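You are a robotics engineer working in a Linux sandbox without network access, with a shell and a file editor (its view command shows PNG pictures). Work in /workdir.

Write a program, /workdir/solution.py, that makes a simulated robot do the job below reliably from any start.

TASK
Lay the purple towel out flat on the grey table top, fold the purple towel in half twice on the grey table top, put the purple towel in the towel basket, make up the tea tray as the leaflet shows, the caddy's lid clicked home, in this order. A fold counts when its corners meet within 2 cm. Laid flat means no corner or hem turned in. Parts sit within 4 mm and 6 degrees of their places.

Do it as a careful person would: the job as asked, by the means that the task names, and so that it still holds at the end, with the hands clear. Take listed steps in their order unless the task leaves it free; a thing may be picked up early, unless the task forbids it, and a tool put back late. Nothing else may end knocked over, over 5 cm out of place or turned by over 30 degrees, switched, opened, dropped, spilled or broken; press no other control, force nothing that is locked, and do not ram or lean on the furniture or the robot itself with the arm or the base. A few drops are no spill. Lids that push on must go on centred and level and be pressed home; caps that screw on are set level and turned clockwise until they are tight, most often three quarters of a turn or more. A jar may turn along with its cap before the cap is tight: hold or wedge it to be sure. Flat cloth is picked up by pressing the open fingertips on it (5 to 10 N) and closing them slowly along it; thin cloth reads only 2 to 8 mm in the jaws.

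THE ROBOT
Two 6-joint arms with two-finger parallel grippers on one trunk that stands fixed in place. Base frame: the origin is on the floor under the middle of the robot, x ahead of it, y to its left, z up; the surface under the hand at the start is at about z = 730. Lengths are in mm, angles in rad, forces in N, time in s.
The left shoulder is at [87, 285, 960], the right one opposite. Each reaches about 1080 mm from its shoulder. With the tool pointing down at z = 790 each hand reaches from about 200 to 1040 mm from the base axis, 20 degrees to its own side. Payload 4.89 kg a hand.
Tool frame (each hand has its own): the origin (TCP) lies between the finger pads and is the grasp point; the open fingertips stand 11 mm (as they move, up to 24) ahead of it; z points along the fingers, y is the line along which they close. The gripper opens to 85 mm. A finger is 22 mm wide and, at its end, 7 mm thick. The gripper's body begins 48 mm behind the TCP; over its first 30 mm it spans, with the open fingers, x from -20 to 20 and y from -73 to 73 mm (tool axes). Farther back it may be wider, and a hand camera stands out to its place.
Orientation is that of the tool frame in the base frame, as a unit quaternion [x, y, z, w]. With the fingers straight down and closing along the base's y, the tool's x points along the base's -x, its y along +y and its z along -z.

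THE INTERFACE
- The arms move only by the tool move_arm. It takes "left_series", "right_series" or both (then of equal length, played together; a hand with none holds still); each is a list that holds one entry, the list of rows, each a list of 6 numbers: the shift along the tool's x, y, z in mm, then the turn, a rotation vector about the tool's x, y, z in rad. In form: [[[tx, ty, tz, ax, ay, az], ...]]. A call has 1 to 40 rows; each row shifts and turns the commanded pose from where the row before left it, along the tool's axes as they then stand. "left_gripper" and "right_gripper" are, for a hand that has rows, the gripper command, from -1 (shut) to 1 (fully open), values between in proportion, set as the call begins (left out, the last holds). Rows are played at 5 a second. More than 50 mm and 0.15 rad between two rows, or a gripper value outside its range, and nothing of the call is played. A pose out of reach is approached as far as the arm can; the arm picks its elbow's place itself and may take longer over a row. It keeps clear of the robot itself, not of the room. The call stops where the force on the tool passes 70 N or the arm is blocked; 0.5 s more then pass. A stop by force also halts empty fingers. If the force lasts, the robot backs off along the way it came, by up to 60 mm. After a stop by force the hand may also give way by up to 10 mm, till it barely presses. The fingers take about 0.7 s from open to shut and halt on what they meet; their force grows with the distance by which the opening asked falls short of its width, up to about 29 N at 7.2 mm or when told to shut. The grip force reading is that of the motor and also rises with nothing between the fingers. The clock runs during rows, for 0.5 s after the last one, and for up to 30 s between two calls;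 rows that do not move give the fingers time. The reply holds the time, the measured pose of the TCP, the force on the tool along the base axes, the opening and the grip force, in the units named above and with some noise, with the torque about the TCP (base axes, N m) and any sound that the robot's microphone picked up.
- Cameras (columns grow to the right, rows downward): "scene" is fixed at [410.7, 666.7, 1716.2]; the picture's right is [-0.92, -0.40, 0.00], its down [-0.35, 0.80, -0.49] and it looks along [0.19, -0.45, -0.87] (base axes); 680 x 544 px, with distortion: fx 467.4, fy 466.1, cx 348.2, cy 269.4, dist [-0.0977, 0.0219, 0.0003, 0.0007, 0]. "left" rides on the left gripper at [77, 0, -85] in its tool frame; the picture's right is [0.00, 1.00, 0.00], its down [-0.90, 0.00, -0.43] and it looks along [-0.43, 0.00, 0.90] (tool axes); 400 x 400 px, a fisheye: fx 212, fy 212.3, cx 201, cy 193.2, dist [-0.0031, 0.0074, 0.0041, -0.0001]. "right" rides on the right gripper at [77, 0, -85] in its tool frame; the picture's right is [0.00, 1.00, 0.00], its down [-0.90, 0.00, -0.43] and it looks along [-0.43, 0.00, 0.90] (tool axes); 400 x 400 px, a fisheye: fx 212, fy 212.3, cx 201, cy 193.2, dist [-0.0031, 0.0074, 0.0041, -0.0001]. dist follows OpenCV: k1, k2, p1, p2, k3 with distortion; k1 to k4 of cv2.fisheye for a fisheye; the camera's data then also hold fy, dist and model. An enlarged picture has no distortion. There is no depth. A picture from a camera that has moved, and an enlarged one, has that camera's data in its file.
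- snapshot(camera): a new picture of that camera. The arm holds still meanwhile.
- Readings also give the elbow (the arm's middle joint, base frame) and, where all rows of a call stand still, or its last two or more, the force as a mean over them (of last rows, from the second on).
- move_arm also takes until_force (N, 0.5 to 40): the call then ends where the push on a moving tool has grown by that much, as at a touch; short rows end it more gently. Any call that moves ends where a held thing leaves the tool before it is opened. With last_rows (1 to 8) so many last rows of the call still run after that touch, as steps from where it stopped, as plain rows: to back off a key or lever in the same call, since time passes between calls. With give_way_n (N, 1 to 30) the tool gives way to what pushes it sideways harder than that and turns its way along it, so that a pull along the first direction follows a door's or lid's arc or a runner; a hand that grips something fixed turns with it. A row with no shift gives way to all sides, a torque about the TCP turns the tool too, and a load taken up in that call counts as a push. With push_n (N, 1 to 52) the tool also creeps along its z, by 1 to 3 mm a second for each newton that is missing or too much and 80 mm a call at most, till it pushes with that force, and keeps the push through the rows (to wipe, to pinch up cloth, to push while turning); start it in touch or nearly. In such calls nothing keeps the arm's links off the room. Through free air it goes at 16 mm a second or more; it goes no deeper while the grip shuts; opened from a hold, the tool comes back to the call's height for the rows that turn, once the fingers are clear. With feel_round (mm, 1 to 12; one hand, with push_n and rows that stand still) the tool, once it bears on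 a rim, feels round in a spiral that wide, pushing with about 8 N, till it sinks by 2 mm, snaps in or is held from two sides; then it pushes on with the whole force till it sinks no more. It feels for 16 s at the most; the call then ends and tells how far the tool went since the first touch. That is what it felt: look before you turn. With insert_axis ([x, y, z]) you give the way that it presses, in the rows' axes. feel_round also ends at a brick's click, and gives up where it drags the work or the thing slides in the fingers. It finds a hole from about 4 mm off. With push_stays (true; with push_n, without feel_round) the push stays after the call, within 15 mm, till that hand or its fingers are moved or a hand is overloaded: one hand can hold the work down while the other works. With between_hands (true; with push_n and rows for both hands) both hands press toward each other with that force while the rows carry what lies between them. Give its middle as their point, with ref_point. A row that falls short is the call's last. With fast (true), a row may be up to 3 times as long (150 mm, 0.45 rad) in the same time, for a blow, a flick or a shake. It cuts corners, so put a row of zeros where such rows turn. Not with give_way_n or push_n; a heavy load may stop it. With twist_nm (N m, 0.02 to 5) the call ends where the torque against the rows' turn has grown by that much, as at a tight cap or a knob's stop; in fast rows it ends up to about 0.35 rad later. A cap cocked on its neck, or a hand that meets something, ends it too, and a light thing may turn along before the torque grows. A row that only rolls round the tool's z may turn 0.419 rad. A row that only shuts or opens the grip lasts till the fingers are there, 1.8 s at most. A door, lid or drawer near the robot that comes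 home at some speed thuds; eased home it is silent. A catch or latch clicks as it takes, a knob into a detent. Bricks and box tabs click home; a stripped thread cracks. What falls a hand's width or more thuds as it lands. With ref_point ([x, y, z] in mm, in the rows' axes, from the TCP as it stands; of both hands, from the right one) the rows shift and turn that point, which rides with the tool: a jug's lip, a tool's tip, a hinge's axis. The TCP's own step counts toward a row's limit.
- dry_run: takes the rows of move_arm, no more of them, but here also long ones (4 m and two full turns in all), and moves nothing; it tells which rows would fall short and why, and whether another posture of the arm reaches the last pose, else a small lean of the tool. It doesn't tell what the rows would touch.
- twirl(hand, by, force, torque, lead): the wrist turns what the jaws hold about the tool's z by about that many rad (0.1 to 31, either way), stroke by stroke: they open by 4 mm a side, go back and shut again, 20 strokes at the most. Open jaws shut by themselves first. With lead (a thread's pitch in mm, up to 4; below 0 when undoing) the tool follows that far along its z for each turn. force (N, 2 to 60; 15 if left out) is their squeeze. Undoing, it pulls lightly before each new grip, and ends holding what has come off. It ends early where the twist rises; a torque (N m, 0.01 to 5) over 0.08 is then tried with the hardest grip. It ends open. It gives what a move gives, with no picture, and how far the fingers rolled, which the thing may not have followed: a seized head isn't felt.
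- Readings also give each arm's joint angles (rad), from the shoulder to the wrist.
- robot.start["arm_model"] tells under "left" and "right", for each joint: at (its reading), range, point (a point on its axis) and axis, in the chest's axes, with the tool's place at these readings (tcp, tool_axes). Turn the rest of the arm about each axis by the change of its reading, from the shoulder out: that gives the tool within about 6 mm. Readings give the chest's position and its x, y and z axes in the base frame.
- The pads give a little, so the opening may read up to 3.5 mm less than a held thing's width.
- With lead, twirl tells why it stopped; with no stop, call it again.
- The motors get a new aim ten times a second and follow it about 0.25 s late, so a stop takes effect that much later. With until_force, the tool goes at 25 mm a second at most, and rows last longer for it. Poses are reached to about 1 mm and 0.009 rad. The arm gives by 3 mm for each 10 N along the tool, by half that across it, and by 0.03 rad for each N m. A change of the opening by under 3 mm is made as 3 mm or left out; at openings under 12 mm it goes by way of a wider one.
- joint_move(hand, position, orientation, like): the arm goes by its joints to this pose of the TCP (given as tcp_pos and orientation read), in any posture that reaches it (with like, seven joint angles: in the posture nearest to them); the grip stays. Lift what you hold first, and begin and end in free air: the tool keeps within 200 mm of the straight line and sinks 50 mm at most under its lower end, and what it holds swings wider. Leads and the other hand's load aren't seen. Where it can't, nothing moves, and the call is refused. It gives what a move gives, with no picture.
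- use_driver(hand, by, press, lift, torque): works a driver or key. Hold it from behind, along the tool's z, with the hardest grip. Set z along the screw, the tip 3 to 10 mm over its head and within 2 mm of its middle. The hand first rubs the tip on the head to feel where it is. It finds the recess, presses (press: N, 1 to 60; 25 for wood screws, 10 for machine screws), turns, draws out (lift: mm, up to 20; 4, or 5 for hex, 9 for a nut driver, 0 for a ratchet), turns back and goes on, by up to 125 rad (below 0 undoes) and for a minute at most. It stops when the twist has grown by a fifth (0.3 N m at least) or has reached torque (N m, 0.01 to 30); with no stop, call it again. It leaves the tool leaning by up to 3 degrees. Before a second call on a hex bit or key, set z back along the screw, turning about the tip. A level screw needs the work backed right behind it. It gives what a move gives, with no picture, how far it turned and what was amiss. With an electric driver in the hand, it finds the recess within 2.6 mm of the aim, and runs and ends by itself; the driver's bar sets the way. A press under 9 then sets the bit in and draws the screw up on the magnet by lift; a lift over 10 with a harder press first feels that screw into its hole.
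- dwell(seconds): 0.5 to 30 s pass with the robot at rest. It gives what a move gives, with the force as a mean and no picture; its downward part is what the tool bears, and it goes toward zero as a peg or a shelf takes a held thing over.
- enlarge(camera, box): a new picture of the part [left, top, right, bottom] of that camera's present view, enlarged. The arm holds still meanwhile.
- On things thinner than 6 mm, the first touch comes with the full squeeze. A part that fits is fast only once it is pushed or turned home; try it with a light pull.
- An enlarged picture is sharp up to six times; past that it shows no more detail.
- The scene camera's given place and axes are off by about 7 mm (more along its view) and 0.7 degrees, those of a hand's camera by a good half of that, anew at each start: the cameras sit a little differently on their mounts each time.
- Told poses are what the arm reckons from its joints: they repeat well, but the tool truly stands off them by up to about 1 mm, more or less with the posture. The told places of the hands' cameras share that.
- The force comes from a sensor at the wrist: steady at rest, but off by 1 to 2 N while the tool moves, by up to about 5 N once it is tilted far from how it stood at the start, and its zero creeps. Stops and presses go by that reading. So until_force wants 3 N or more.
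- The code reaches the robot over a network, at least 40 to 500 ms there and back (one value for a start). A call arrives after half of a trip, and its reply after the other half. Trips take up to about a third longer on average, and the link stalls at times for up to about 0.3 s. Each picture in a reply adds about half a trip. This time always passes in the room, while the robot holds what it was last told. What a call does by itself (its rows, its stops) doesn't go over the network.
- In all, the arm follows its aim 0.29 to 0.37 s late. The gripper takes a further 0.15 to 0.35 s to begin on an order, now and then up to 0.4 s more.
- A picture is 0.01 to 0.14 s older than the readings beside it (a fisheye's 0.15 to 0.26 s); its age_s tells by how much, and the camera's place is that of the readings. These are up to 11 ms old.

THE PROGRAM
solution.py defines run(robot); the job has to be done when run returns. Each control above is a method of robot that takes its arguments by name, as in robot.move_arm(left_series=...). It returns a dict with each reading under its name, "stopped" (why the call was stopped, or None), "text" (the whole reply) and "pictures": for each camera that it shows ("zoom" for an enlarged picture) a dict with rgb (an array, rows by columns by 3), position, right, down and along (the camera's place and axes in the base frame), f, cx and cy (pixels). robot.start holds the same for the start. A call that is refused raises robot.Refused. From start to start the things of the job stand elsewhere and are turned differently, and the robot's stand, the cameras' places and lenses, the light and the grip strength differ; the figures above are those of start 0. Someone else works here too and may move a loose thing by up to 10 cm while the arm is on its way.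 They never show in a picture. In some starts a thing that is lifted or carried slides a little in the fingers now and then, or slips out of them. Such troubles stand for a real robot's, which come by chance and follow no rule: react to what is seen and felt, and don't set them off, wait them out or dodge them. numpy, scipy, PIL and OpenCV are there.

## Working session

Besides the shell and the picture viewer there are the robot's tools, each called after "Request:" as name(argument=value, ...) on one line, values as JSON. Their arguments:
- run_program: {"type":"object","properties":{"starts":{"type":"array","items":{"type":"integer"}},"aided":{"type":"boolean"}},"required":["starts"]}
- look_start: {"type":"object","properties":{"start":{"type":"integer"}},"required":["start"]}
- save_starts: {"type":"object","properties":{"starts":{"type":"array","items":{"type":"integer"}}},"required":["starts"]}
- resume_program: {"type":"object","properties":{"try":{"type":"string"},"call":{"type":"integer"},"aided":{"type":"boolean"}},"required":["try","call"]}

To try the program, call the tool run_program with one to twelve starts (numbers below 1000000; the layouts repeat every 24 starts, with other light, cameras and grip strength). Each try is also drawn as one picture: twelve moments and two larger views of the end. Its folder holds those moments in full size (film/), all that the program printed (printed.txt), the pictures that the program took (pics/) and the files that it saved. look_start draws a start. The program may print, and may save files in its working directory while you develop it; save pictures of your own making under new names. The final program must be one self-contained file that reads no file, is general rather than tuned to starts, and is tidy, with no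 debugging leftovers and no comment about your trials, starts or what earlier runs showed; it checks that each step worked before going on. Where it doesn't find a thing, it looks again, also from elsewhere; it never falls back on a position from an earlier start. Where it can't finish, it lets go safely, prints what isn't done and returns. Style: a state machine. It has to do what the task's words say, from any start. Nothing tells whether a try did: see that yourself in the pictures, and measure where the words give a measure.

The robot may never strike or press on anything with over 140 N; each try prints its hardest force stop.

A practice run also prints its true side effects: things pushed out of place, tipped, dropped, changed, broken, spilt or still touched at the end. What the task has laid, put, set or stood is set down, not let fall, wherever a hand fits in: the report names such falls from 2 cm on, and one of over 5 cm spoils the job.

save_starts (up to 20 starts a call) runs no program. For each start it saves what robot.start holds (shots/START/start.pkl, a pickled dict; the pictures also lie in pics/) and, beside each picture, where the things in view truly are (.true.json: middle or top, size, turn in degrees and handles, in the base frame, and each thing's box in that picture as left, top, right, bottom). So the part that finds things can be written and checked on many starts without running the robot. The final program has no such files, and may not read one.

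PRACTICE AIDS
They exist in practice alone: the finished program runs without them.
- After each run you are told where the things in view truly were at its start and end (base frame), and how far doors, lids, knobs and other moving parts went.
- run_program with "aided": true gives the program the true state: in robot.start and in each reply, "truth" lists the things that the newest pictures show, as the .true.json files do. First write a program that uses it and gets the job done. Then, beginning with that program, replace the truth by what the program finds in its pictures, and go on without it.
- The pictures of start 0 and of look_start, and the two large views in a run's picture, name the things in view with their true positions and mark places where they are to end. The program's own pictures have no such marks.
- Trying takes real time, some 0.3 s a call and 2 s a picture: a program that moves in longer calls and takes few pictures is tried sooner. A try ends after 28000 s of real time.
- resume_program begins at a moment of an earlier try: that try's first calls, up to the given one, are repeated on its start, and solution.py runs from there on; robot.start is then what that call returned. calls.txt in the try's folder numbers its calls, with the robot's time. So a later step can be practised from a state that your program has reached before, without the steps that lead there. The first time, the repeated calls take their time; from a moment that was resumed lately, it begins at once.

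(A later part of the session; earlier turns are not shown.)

View /workdir/tmp/a.png

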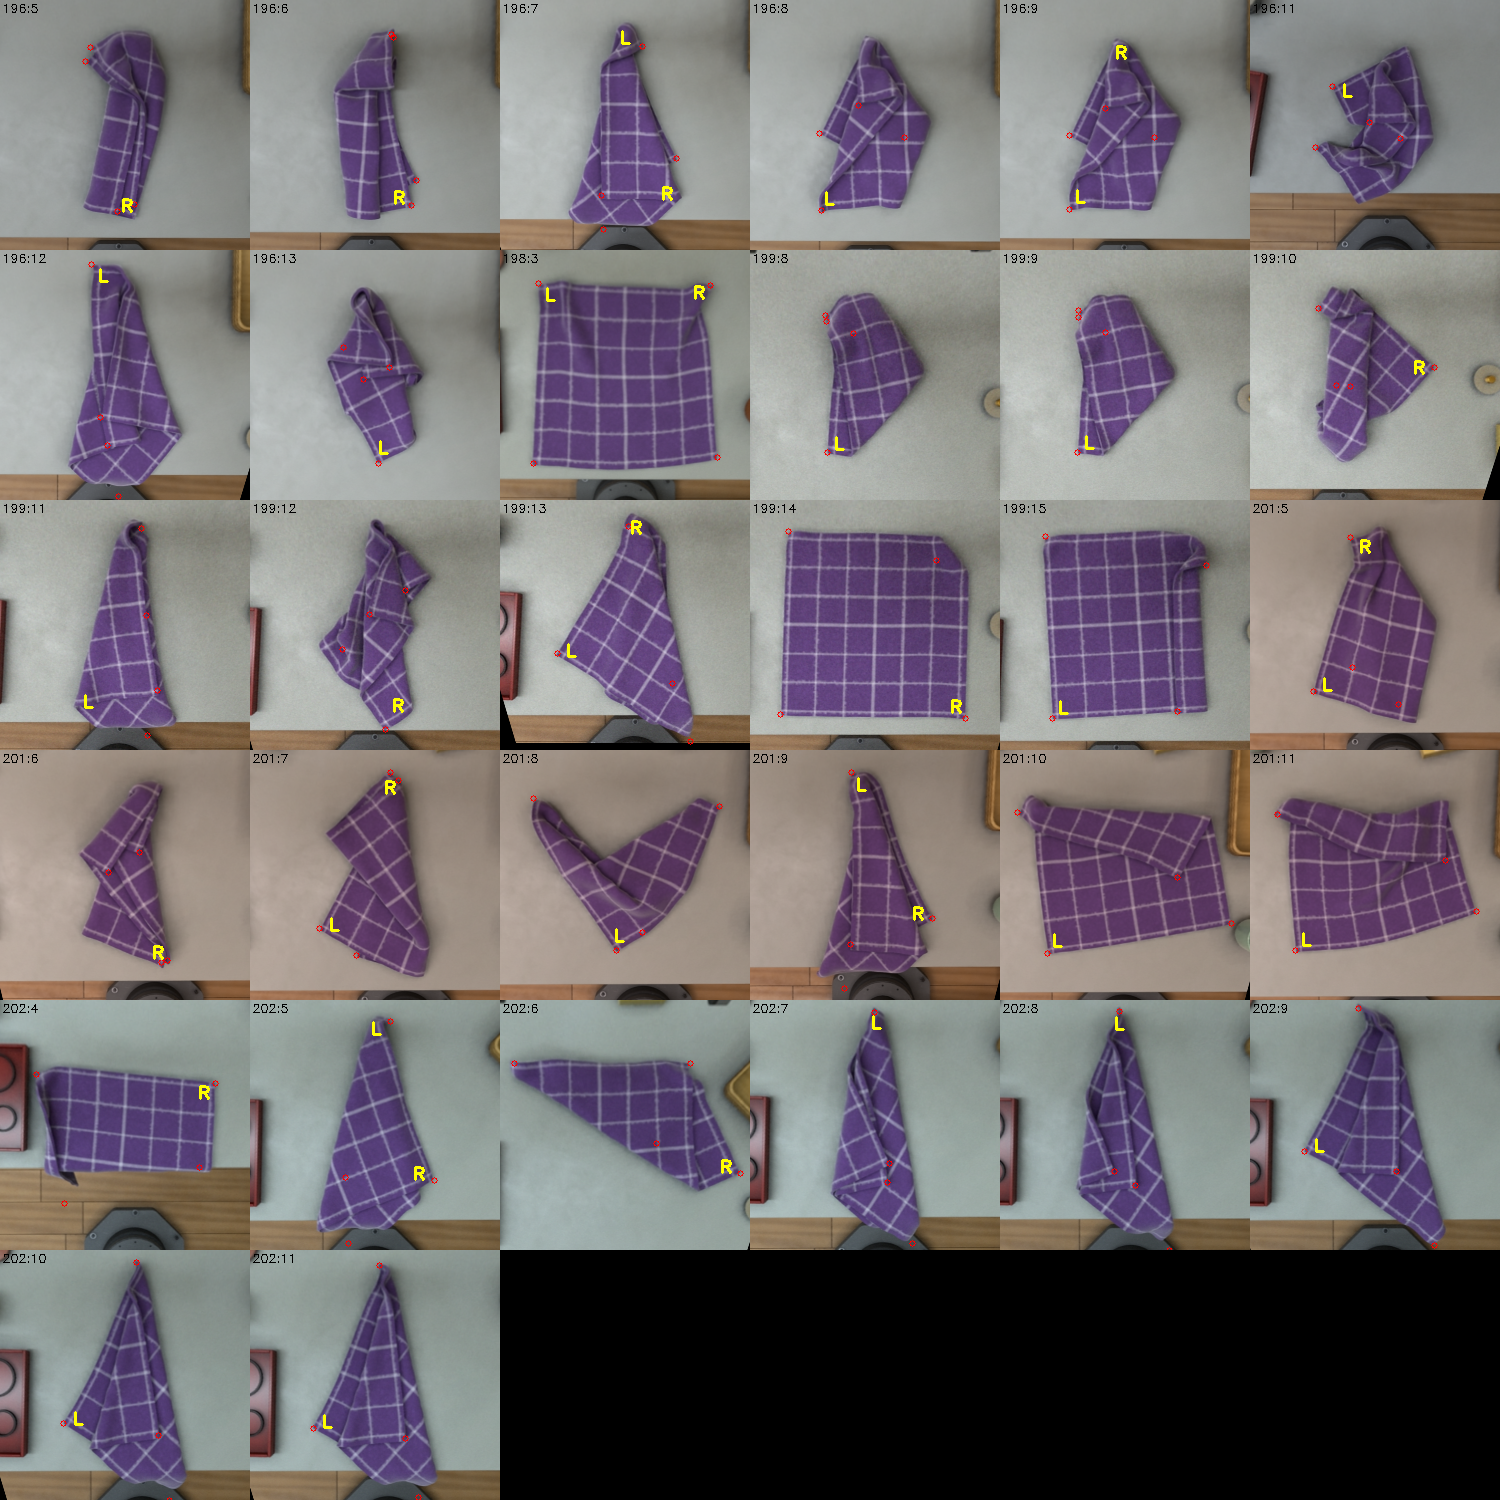

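```bash
cd /workdir; wc -l src/*.py; cat src/f_towel.py
```

```text
   217 src/a2_view.py
   224 src/a3_things.py
    94 src/a4_world.py
   152 src/a_geometry.py
   224 src/b_rig.py
   205 src/c_survey.py
   193 src/d_plan.py
   130 src/dev.py
   279 src/e_parts.py
   466 src/f_towel.py
   226 src/g_job.py
  2410 total
# --------------------------------------------------------------------- towel

@dataclass
class Tip:
    """A point that stands out of the towel's outline, and how much of a hem runs up to it from both sides."""

    point: np.ndarray
    outward: np.ndarray
    sharpness: float
    hemmed: float

    def is_corner(self):
        return bool(self.hemmed > 0.65 and self.sharpness > 0.3)


def hem_marks(view, outline):
    """For each point of the outline, whether the white line that follows the towel's hems lies just inside."""
    tangents = np.roll(outline, -5, 0) - np.roll(outline, 5, 0)
    inward = turned(tangents, 90) * np.sign(cv2.contourArea(outline.astype(np.float32), True))
    inward /= np.linalg.norm(inward, axis=1, keepdims=True) + 1e-9
    points = outline[:, None] + inward[:, None] * np.arange(1, 19)[:, None]
    light = cv2.blur(view.sample(view.tones[..., 1], at_height(points, TABLE_Z + 5)), (1, 3))
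    return (light[:, 4:-5] - np.maximum(light[:, :-9], light[:, 9:])).max(1) > 0.08


def heap_tips(view, outline):
    """The outline's points that stand out most."""
    low = outline.min(0) - 70
    mask = np.zeros((outline.max(0) - low + 70).astype(int)[::-1], np.float32)
    cv2.fillPoly(mask, [np.round(outline - low).astype(np.int32)], 1.0)

    def cloth_round(radius):
        offsets = ring(0, radius, 0, 150)[:, :2]
        x, y = np.moveaxis(np.round(outline[:, None] + offsets - low).astype(int), -1, 0)
        return mask[y, x], offsets

    near, offsets = cloth_round(30)
    sharpness = 1 - near.mean(1) - cloth_round(65)[0].mean(1)
    marks, tips = hem_marks(view, outline), []
    for index in np.argsort(-sharpness):
        if sharpness[index] > 0.1 and all(distance(outline[index], tip.point) > 45 for tip in tips):
            hemmed = min(marks.take(index + way * np.arange(10, 40), mode="wrap").mean() for way in (1, -1))
            tips.append(Tip(outline[index], -unit(near[index] @ offsets), sharpness[index], hemmed))
    return tips[:6]


def rectangle_corners(outline, slack):
    """The corners of a four-sided outline, from near left round by near right; None if one is missing."""
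    centre, _, angle = cv2.minAreaRect(outline.astype(np.float32))
    angle = wrap(angle, 90)
    corners = []
    for signs in np.array([(-1, 1), (-1, -1), (1, -1), (1, 1)]):
        points = turned(outline - centre, -angle) * signs
        inward = points[points.sum(1).argmax()] - points
        hems = [points[(np.abs(inward[:, axis]) < slack) & (np.abs(inward[:, 1 - axis] - 22) < 14), axis]
                for axis in (0, 1)]
        if min(map(len, hems)) < 10:
            return None
        corners.append(centre + turned([np.median(hem) for hem in hems] * signs, angle))
    return np.array(corners)


def outermost(outline, corners):
    """The very tips of an outline at its corners."""
    reaches = outline @ np.array([unit(corner - corners.mean(0)) for corner in corners]).T
    return np.array([outline[reach > reach.max() - 1.5].mean(0) for reach in reaches.T])


def disorder(view, corners, z):
    """How much of the pattern inside a rectangle runs askew, in its worst quarter."""
    u, v = np.meshgrid(*[np.linspace(0.06, 0.94, 96)] * 2)
    points = np.stack([(1 - u) * (1 - v), u * (1 - v), u * v, (1 - u) * v], -1) @ corners
    light = cv2.GaussianBlur(view.sample(view.tones[..., 1], at_height(points, TABLE_Z + z)), (0, 0), 1.3)
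    along, across = np.gradient(light)
    tensor = cv2.GaussianBlur(np.dstack([along * across, along ** 2 + across ** 2]), (0, 0), 2)
    tensor[..., 0] = 2 * np.abs(tensor[..., 0])
    quarters = cv2.resize(tensor, (2, 2), interpolation=cv2.INTER_AREA)
    return float((quarters[..., 0] / quarters[..., 1]).max())


def side_lengths(corners):
    """The lengths of the near, right, far and left side."""
    return np.linalg.norm(corners - np.roll(corners, -1, 0), axis=1)


def corner_axes(corners):
    """The directions away from the robot and to the left, along a rectangle's sides."""
    left = unit(corners[0] - corners[1] + corners[3] - corners[2]
                + turned(corners[3] - corners[0] + corners[2] - corners[1], 90))
    return turned(left, -90), left


class Towel:
    """Spreads, folds and stows the towel."""

    NEAR_HEM = 34.0
    HANDS_APART = 248.0
    PAD_BEARING = 10.0
    # By the number of folds: the height of the edges, and the limits of the width and the depth.
    FORMS = [(5, (302, 332), (302, 332)), (10, (300, 338), (145, 164)), (14, (145, 180), (145, 174))]

    def __init__(self, rig, world):
        self.rig, self.world = rig, world
        self.zone = self.view = None
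        self.holders = []
        self.folds = 0
        self.spreads = 0
        self.pinches = []
        self.inset = 26.0
        self.loose_corner = None

    def middle(self):
        return (self.world.towel.min(0) + self.world.towel.max(0)) / 2

    def look(self, centre):
        """Take the towel's outline from a picture that shows all of it."""
        rig, world = self.rig, self.world
        for radius, height in ((225, 430), (260, 490), (260, 490)):
            view = rig.look(rig.nearer(centre), centre, radius, height)
            outline, whole = towel_outline(view, centre, TABLE_Z + self.FORMS[self.folds][0], world.tray)
            if outline is None:
                break
            world.towel = outline
            if whole:
                KEEP(view, outline)
                self.view = view
                return
            centre = self.middle()
        raise Trouble("the towel is not where it was")

    def corners(self):
        return rectangle_corners(self.world.towel, 22 if self.folds else 12)

    def tidy(self, corners):
        """Whether the towel lies as it should after its folds, with nothing turned in."""
        outline = self.world.towel
        z, widths, depths = self.FORMS[self.folds]
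        sides = side_lengths(corners)
        NOTE("tidy?", self.folds, corners.round().tolist(), sides, depth_inside(outline, corners),
             area(outline) / area(corners), disorder(self.view, corners, z))
        if self.in_basket():
            widths = depths = (140, 186)
        return (all(low < length < high for length, (low, high) in zip(sides, (widths, depths) * 2))
                and depth_inside(outline, corners).min() > -13 - 3 * self.folds
                and area(outline) > 0.94 * area(corners)
                and disorder(self.view, corners, z) < 0.32)

    def overhang(self):
        """How far the towel stands out over the basket's rim."""
        basket = self.world.basket
        return box_gap(self.world.towel, basket, basket[3], BASKET_HALF).max()

    def in_basket(self):
        return self.overhang() < 15

    def approach(self, poses, width, start, push):
        """Come down on the cloth with open fingers until they press on it."""
        rig = self.rig
        rig.travel({side: shifted(pose, UP * 70) for side, pose in poses.items()}, grip=width)
        rig.move({side: [shifted(pose, UP * start)] for side, pose in poses.items()}, speed=120)
        rig.grip(poses, width, wait=3 + int(start / 3), push_n=push)
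        self.holders = sorted({*self.holders, *poses})

    def pinch_hems(self, hems, width, inset, thickness, push=8):
        """Pinch all layers at (point, outward, yaw): the outer finger slides on the table, the inner one stays on top."""
        rig = self.rig

        def pose(side, opening):
            point, outward, yaw = hems[side]
            middle = point - outward * (inset - max(opening, 8) / 2)
            for tilt in np.linspace(np.arcsin(min(max(0.35, thickness / 23), thickness / (opening + 7))), 0, 20):
                tip = at_height(middle, TABLE_Z + (opening / 2 + 7) * np.sin(tilt))
                tilted = tip_pose(tip, opening, wrap(yaw), 0, -np.degrees(tilt) * (heading(yaw + 90) @ outward))
                if rig.arms[side].reaches(tilted):
                    break
            return tilted

        self.approach({side: pose(side, width) for side in hems}, width, 4, push)
        widths = width * np.array([1, 0.66, 0.38, 0] if width < 50 else [1, 0.72, 0.5, 0.3, 0])
        for before, after in zip(widths, widths[1:]):
            steps = {side: (pose(side, after) - pose(side, before)) * [1, 1, 0, 1, 1, 1] for side in hems}
            self.brush({side: [rig.pose(side) + step] for side, step in steps.items()}, grip=after, wait=1,
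                       speed=1.7 * max(2, *(np.linalg.norm(step[:2]) for step in steps.values())), push_n=push)
        self.tighten(hems, push)
        self.check_hold()

    def tighten(self, sides, push):
        """Soft cloth can halt the fingers before they squeeze; easing them and shutting again cures that."""
        for _ in range(2):
            weak = [side for side in sides if self.rig.squeeze(side) < 8]
            if weak:
                before = [(self.rig.width(side), self.rig.squeeze(side)) for side in weak]
                self.rig.grip(weak, 3.4, wait=5, push_n=push)
                self.rig.grip(weak, 0, wait=2, push_n=push)
                NOTE("tightened", before, [(self.rig.width(side), self.rig.squeeze(side)) for side in weak])

    def check_hold(self):
        if any(self.rig.width(side) < 1.5 for side in self.holders):
            raise Slip("the towel is not between the fingers")

    def brush(self, paths, **options):
        """Move open fingers on or off the cloth, which can feel to the hand like a slip."""
        try:
            self.rig.move(paths, **options)
        except Slip:
            self.rig.move(paths, **options)

    def lift_off(self, paths, **options):
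        self.holders = []
        self.brush(paths, speed=120, **options)

    def let_go(self, rise=80):
        poses = {side: self.rig.pose(side) for side in self.holders}
        self.rig.grip(poses, max(30, *map(self.rig.width, poses)))
        self.lift_off({side: [shifted(pose, UP * rise)] for side, pose in poses.items()})

    def lay_down(self):
        """After trouble, put a towel that is still held on the folding place."""
        rig = self.rig
        self.holders = [side for side in self.holders if rig.width(side) > 1.5]
        if not self.holders:
            return
        if max(rig.pose(side)[2] for side in self.holders) > 900:
            rig.rest(*set(SIDES) - set(self.holders))
            self.lay_out((self.HANDS_APART - 30) * (len(self.holders) - 1))
        else:
            rig.move({side: [with_height(rig.pose(side), min(rig.pose(side)[2], TABLE_Z + 70))]
                      for side in self.holders}, speed=100)
            self.let_go()

    def options(self, tips, side, inset):
        """The tips that a hand can pinch, each with its pose and its merit, which wanes with every use."""
        world = self.world
        discs = world.discs(without="towel")
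        for tip in tips:
            pose = tip_pose(at_height(tip.point - tip.outward * inset, TABLE_Z + 6), 46,
                            wrap(bearing(tip.outward) - 90 * SIGN[side]))
            if (self.rig.arms[side].reaches(pose) and abs(pose[3]) < 160 and tip.point[0] > world.front
                    and world.clearance(discs, pose, 46) > 3):
                uses = sum(hand == side and distance(pose, used) < 25 for hand, used in self.pinches)
                yield tip, pose, tip.sharpness + 0.3 * tip.hemmed * bool(self.spreads) - 0.2 * uses

    def pair_grips(self, tips):
        """Poses for both hands on the tips that most likely are neighbouring corners, if there are such."""
        pairs, bases = [], [self.rig.arms[side].base for side in SIDES]
        for (a, left, left_merit), (b, right, right_merit) in product(*(self.options(tips, side, self.inset)
                                                                        for side in SIDES)):
            across = unit(left[:2] - right[:2])
            # Unless the bulk lies on the robot's side of the pair, laying it out turns the held hem over.
            overturns = (self.world.towel.mean(0) - right[:2]) @ turned(across, 90) < -25
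            if self.spreads:
                likely = (not overturns and across[1] > -0.35
                          and min(segment_gap(right, bases[0], left), segment_gap(left, bases[1], right)) > 150
                          and all(tip.is_corner() or tip.sharpness > 0.4 for tip in (a, b))
                          and (TOWEL_SIDE, 262, 0)[a.is_corner() + b.is_corner()] < distance(a.point, b.point) < TOWEL_SIDE + 8)
            else:
                likely = left[1] - right[1] > 130 and distance(left, right) < TOWEL_SIDE - 15
            merit = left_merit + right_merit + distance(left, right) / 1500 + 0.4 * (across[1] - overturns)
            if likely and merit > 0.6:
                pairs.append((merit, {"left": left, "right": right}))
        return max(pairs, key=lambda pair: pair[0], default=(0, None))[1]

    def single_grip(self, tips):
        """A pose for one hand on the likeliest corner. Laid out by that, the towel shows the next corner."""
        # Farther in from the tip, the fingers take only the uppermost of several layers.
        inset = 48 if self.folds else self.inset
        best = self.loose_corner if self.folds == 2 else (0, self.middle()[1])
        singles = [(merit + 0.4 * tip.is_corner() - distance(tip.point, best) / 1500 - abs(pose[3]) / 2000, {side: pose})
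                   for side in SIDES for tip, pose, merit in self.options(tips, side, inset)]
        if not singles:
            raise Trouble("no corner of the towel can be reached")
        return max(singles, key=lambda single: single[0])[1]

    def lead(self, stations, apart, **options):
        """Lead the holding hands side by side through stations (x, y, z, how far they turn toward each other)."""
        return self.rig.move({side: [np.array([x, y + SIGN[side] * apart / 2, z, -SIGN[side] * splay, 0, 0])
                                     for x, y, z, splay in stations] for side in self.holders}, **options)

    def pinch_tips(self, grips):
        """Pinch the cloth at the poses and try the hold with a short lift; a poor hold is let go again."""
        rig = self.rig
        poses = list(grips.values())
        # Hands that are far apart close in on each other, so as not to stretch the cloth between them.
        give = unit(at_height(poses[-1] - poses[0], 0.0)) * 0.35 * (distance(poses[0], poses[-1]) > 255)
        self.approach(grips, 46, 16, 7)
        for before, after in ((46, 25), (25, 12), (12, 0)):
            self.brush({side: [shifted(rig.pose(side), sign * give * (before - after))]
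                        for side, sign in zip(grips, (1, -1))}, speed=12, grip=after, wait=2, push_n=7)
        self.tighten(grips, 7)
        low = {side: [shifted(rig.pose(side), UP * 3)] for side in grips}
        rig.move({side: [shifted(rig.pose(side), UP * 40)] for side in grips}, speed=80, wait=2)
        firm = all(rig.width(side) > (2.5 if rig.squeeze(side) > 20 else 3.6) and rig.squeeze(side) > 5 for side in grips)
        NOTE("pinched", [(rig.width(side), rig.squeeze(side)) for side in grips])
        self.inset = 26.0 if firm else 34.0
        if not firm:
            rig.move(low, speed=80)
            self.let_go()
        return firm

    def spread(self):
        """Lift the towel by its corners and draw it onto the table over the front edge. Gives where it lies then."""
        rig, tips = self.rig, heap_tips(self.view, self.world.towel)
        grips = not self.folds and self.pair_grips(tips) or self.single_grip(tips)
        NOTE("grips", {side: pose[:4] for side, pose in grips.items()})
        self.pinches += grips.items()
        rig.rest(*set(SIDES) - set(grips))
        self.folds = 0
        if not self.pinch_tips(grips):
            return self.middle()
        self.spreads += 1
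        poses = [rig.pose(side) for side in grips]
        above = (*(np.mean(poses, 0)[:2] - [40, 0]), 1120 if len(grips) == 2 else 1230, 0)
        apart = min(distance(poses[0], poses[-1]), self.HANDS_APART)
        self.lead([above], apart, speed=140)
        if len(grips) == 2:
            taut = self.lead([above], self.HANDS_APART, until_force=5)
            apart = distance(rig.pose("left"), rig.pose("right")) - 10 * taut
        self.check_hold()
        self.lay_out(apart)
        return self.zone

    def lay_out(self, apart):
        front, y = self.world.front, self.zone[1]
        high = max(self.rig.pose(side)[2] for side in self.holders)
        if len(self.holders) == 2:
            far, splays = (front + self.NEAR_HEM + 147 + self.HANDS_APART / 2, y), (0, 22, 45)
        else:
            # A single corner ends where both hands reach it, turned otherwise each time.
            far, splays = (front + 280, np.clip(0, y - 80, y + 80)), [(90, 45, 135, 0)[self.spreads % 4]] * 3
            NOTE("twist", splays[0])
        self.lead([(front - 40, y, high, splays[0]), (front - 40, y, 950, splays[0])], apart, speed=200, wait=2)
        self.lead([(front + 62, y, 860, splays[0]), (front + 162, (y + far[1]) / 2, 800, splays[1]),
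                   (*far, 775, splays[2]), (*far, 760, splays[2])], apart, speed=125)
        self.smooth_corners()
        self.let_go()

    def smooth_corners(self):
        """Open the fingers so that the inner ones hold the cloth down and the outer ones stroke the corners flat."""
        rig = self.rig
        outward = {side: at_height(heading(rig.pose(side)[3] + 90 * SIGN[side]), 0.0) for side in self.holders}
        for before, after in ((6, 22), (22, 46)):
            rig.move({side: [shifted(rig.pose(side), outward[side] * (after - before) / 2)] for side in outward},
                     grip=after, wait=1, speed=(after - before) * 0.85)

    def flip(self, flips, rise, lift=80):
        """Lead the pinched hems over in an arc; if one slips, back again. Flips are (start, end, yaw, lean) by hand."""
        rig = self.rig
        arcs = {side: [tip_pose(at_height(start + (end - start) * (1 - np.cos(angle)) / 2,
                                          TABLE_Z + 12 + rise * angle / np.pi + 100 * np.sin(angle)), 0, yaw, lean)
                       for angle in np.linspace(0, np.pi, 12)]
                for side, (start, end, yaw, lean) in flips.items()}
        try:
            FLIP_SLIP(self, arcs)
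            rig.move({side: arc[1:] for side, arc in arcs.items()})
            self.check_hold()
        except Slip:
            reached = np.argmin([distance(pose, rig.pose("left")) for pose in arcs["left"]])
            rig.move({side: arc[reached::-1] for side, arc in arcs.items()})
            self.let_go(lift)
            raise
        self.folds += 1
        if TUNE("iron", 0):
            rig.grip(flips, 22)
            self.brush({side: [shifted(rig.pose(side), at_height(unit(end - start) * TUNE("iron", 0), 0.0))]
                        for side, (start, end, _, _) in flips.items()}, speed=40)
        self.let_go(lift)

    def fold_first(self, corners):
        """Both hands bring the far corners onto the near ones.

        The upper layer goes a little to the left, as it will be the inner one of the second fold.
        """
        away, left = corner_axes(corners)
        tips = outermost(self.world.towel, corners) @ left
        aside = min(tips[1] - tips[2] + TUNE("fr", 14), tips[0] - tips[3] + TUNE("fl", 7))
        NOTE("aside", aside, tips - tips[0])
        hems, flips = {}, {}
        for side, far, near, short in (("left", 3, 0, TUNE("f1l", 38)), ("right", 2, 1, TUNE("f1r", 55))):
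            hem = corners[far] - left * SIGN[side] * 20
            hems[side] = (hem, away, bearing(away) - 90 * SIGN[side])
            flips[side] = (hem - away * 30, hem + away * ((corners[near] - hem) @ away + short) + left * aside,
                           hems[side][2], 0)
        self.pinch_hems(hems, 40, 34, 4)
        self.flip(flips, TUNE("z1", 4))

    def fold_second(self, corners):
        """Both hands, one behind the other, bring the right end of the strip onto the left one."""
        away, left = corner_axes(corners)
        hems, flips = {}, {}
        for side, start, end, inward, lean in (("right", 1, 0, TUNE("in2", 25), 25), ("left", 2, 3, -22, 0)):
            hems[side] = (corners[start] + away * inward, -left, bearing(away))
            flips[side] = (hems[side][0] + left * 32, corners[end] + away * (inward + TUNE("x2", 6)) - left * TUNE("f2", 46),
                           bearing(away), lean)
        self.rig.rest("left")
        self.pinch_hems({"right": hems["right"]}, 44, 36, 8)
        start, _, yaw, lean = flips["right"]
        self.rig.go("right", tip_pose(at_height(start, TABLE_Z + 12), 0, yaw, lean))
        self.pinch_hems({"left": hems["left"]}, 44, 36, 8)
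        self.flip(flips, TUNE("z2", 14), 50)
        self.loose_corner = corners[0]
        # The right hand is under the left forearm and leaves sideways.
        self.rig.move({"left": [shifted(self.rig.pose("left"), UP * 70)],
                       "right": [shifted(self.rig.pose("right"), (0, -220, 10))]})

    def open_corner(self, corners):
        """The folded towel's corner at which its four corners meet, and the direction from there to its middle."""
        corner = min(corners, key=lambda each: distance(each, self.loose_corner))
        return corner, unit(corners.mean(0) - corner)

    def turn_pad(self, corners):
        """Slide the folded towel round under open fingertips until its open corner points at the robot."""
        rig = self.rig
        corner, inward = self.open_corner(corners)
        turn, goal = wrap(self.PAD_BEARING - bearing(inward)), self.zone + [-10, -55]
        for side, half_turn in product(SIDES[::-1], (0, 180)):
            start = tip_pose(at_height(corners.mean(0), TABLE_Z + 5), 74, bearing(inward) + half_turn)
            way = np.linspace(start, [*goal, start[2], start[3] + turn, 0, 0], 4)
            if all(map(rig.arms[side].reaches, way)):
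                break
        else:
            raise Trouble("the folded towel cannot be reached")
        rig.make_way(side, *way)
        rig.travel({side: shifted(start, UP * 35)}, grip=74)
        rig.go(side, start, until_force=4)
        rig.go(side, *[with_height(pose, rig.pose(side)[2]) for pose in way[1:]], speed=50, push_n=6, wait=1)
        self.loose_corner = goal - heading(self.PAD_BEARING) * distance(corner, start)
        self.lift_off({side: [shifted(rig.pose(side), UP * 60)]}, grip=FULL_OPEN)
        return goal

    def landing(self):
        """The path on which the right hand lays the hanging towel along one of the basket's diagonals."""
        basket, arm = self.world.basket, self.rig.arms["right"]
        stations = ((150, 252), (150, 165), (118, 116), (76, 73), (38, 42), (0, 22))
        paths = []
        for direction in wrap(basket[3] + 45 + 90 * np.arange(4)):
            path = [tip_pose(at_height(basket[:2] + heading(direction) * (ahead - 58), TABLE_Z + height),
                             12, direction - 90, 0, 25) for ahead, height in stations]
            short = max(distance(pose, arm.within(pose)) for pose in path)
            if short < 60 and all(arm.reaches(arm.within(pose), 0) for pose in path):
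                paths.append((3 * short + abs(direction - self.PAD_BEARING), path))
        if not paths:
            raise Trouble("the basket cannot be reached")
        return min(paths, key=lambda path: path[0])[1]

    def stow(self, corners):
        """Lift the folded towel by its four corners and lay it into the basket."""
        rig, side, path = self.rig, "right", self.landing()
        corner, inward = self.open_corner(corners)
        rig.rest(OTHER[side])
        self.pinch_hems({side: (corner, -inward, bearing(inward) - 90)}, 76, 62, 12, 16)
        rig.go(side, *[tip_pose(at_height(corner + inward * ahead, TABLE_Z + height), 12, bearing(inward) - 90, 0, roll)
                       for ahead, height, roll in ((65, 28, 30), (72, 68, 25), (90, 138, 25), (100, 248, 25))],
               speed=100, wait=3)
        self.check_hold()
        rig.go(side, path[0], speed=130, wait=3)
        self.check_hold()
        rig.go(side, *path[1:], speed=80, wait=1)
        if TUNE("end_roll", 25) != 25:
            last = tip_pose(backed_off(path[-1], -tips_ahead(12))[:3], 12, path[-1][3], 0, TUNE("end_roll", 25))
            NOTE("end roll", rig.arms[side].reaches(last))
            if rig.arms[side].reaches(last):
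                rig.go(side, last, speed=80, wait=1)
        self.loose_corner = rig.pose(side)[:2]
        rig.grip([side], 30)
        clear = backed_off(rig.pose(side), 55)
        self.lift_off({side: [clear, shifted(clear, UP * 60)]})
```

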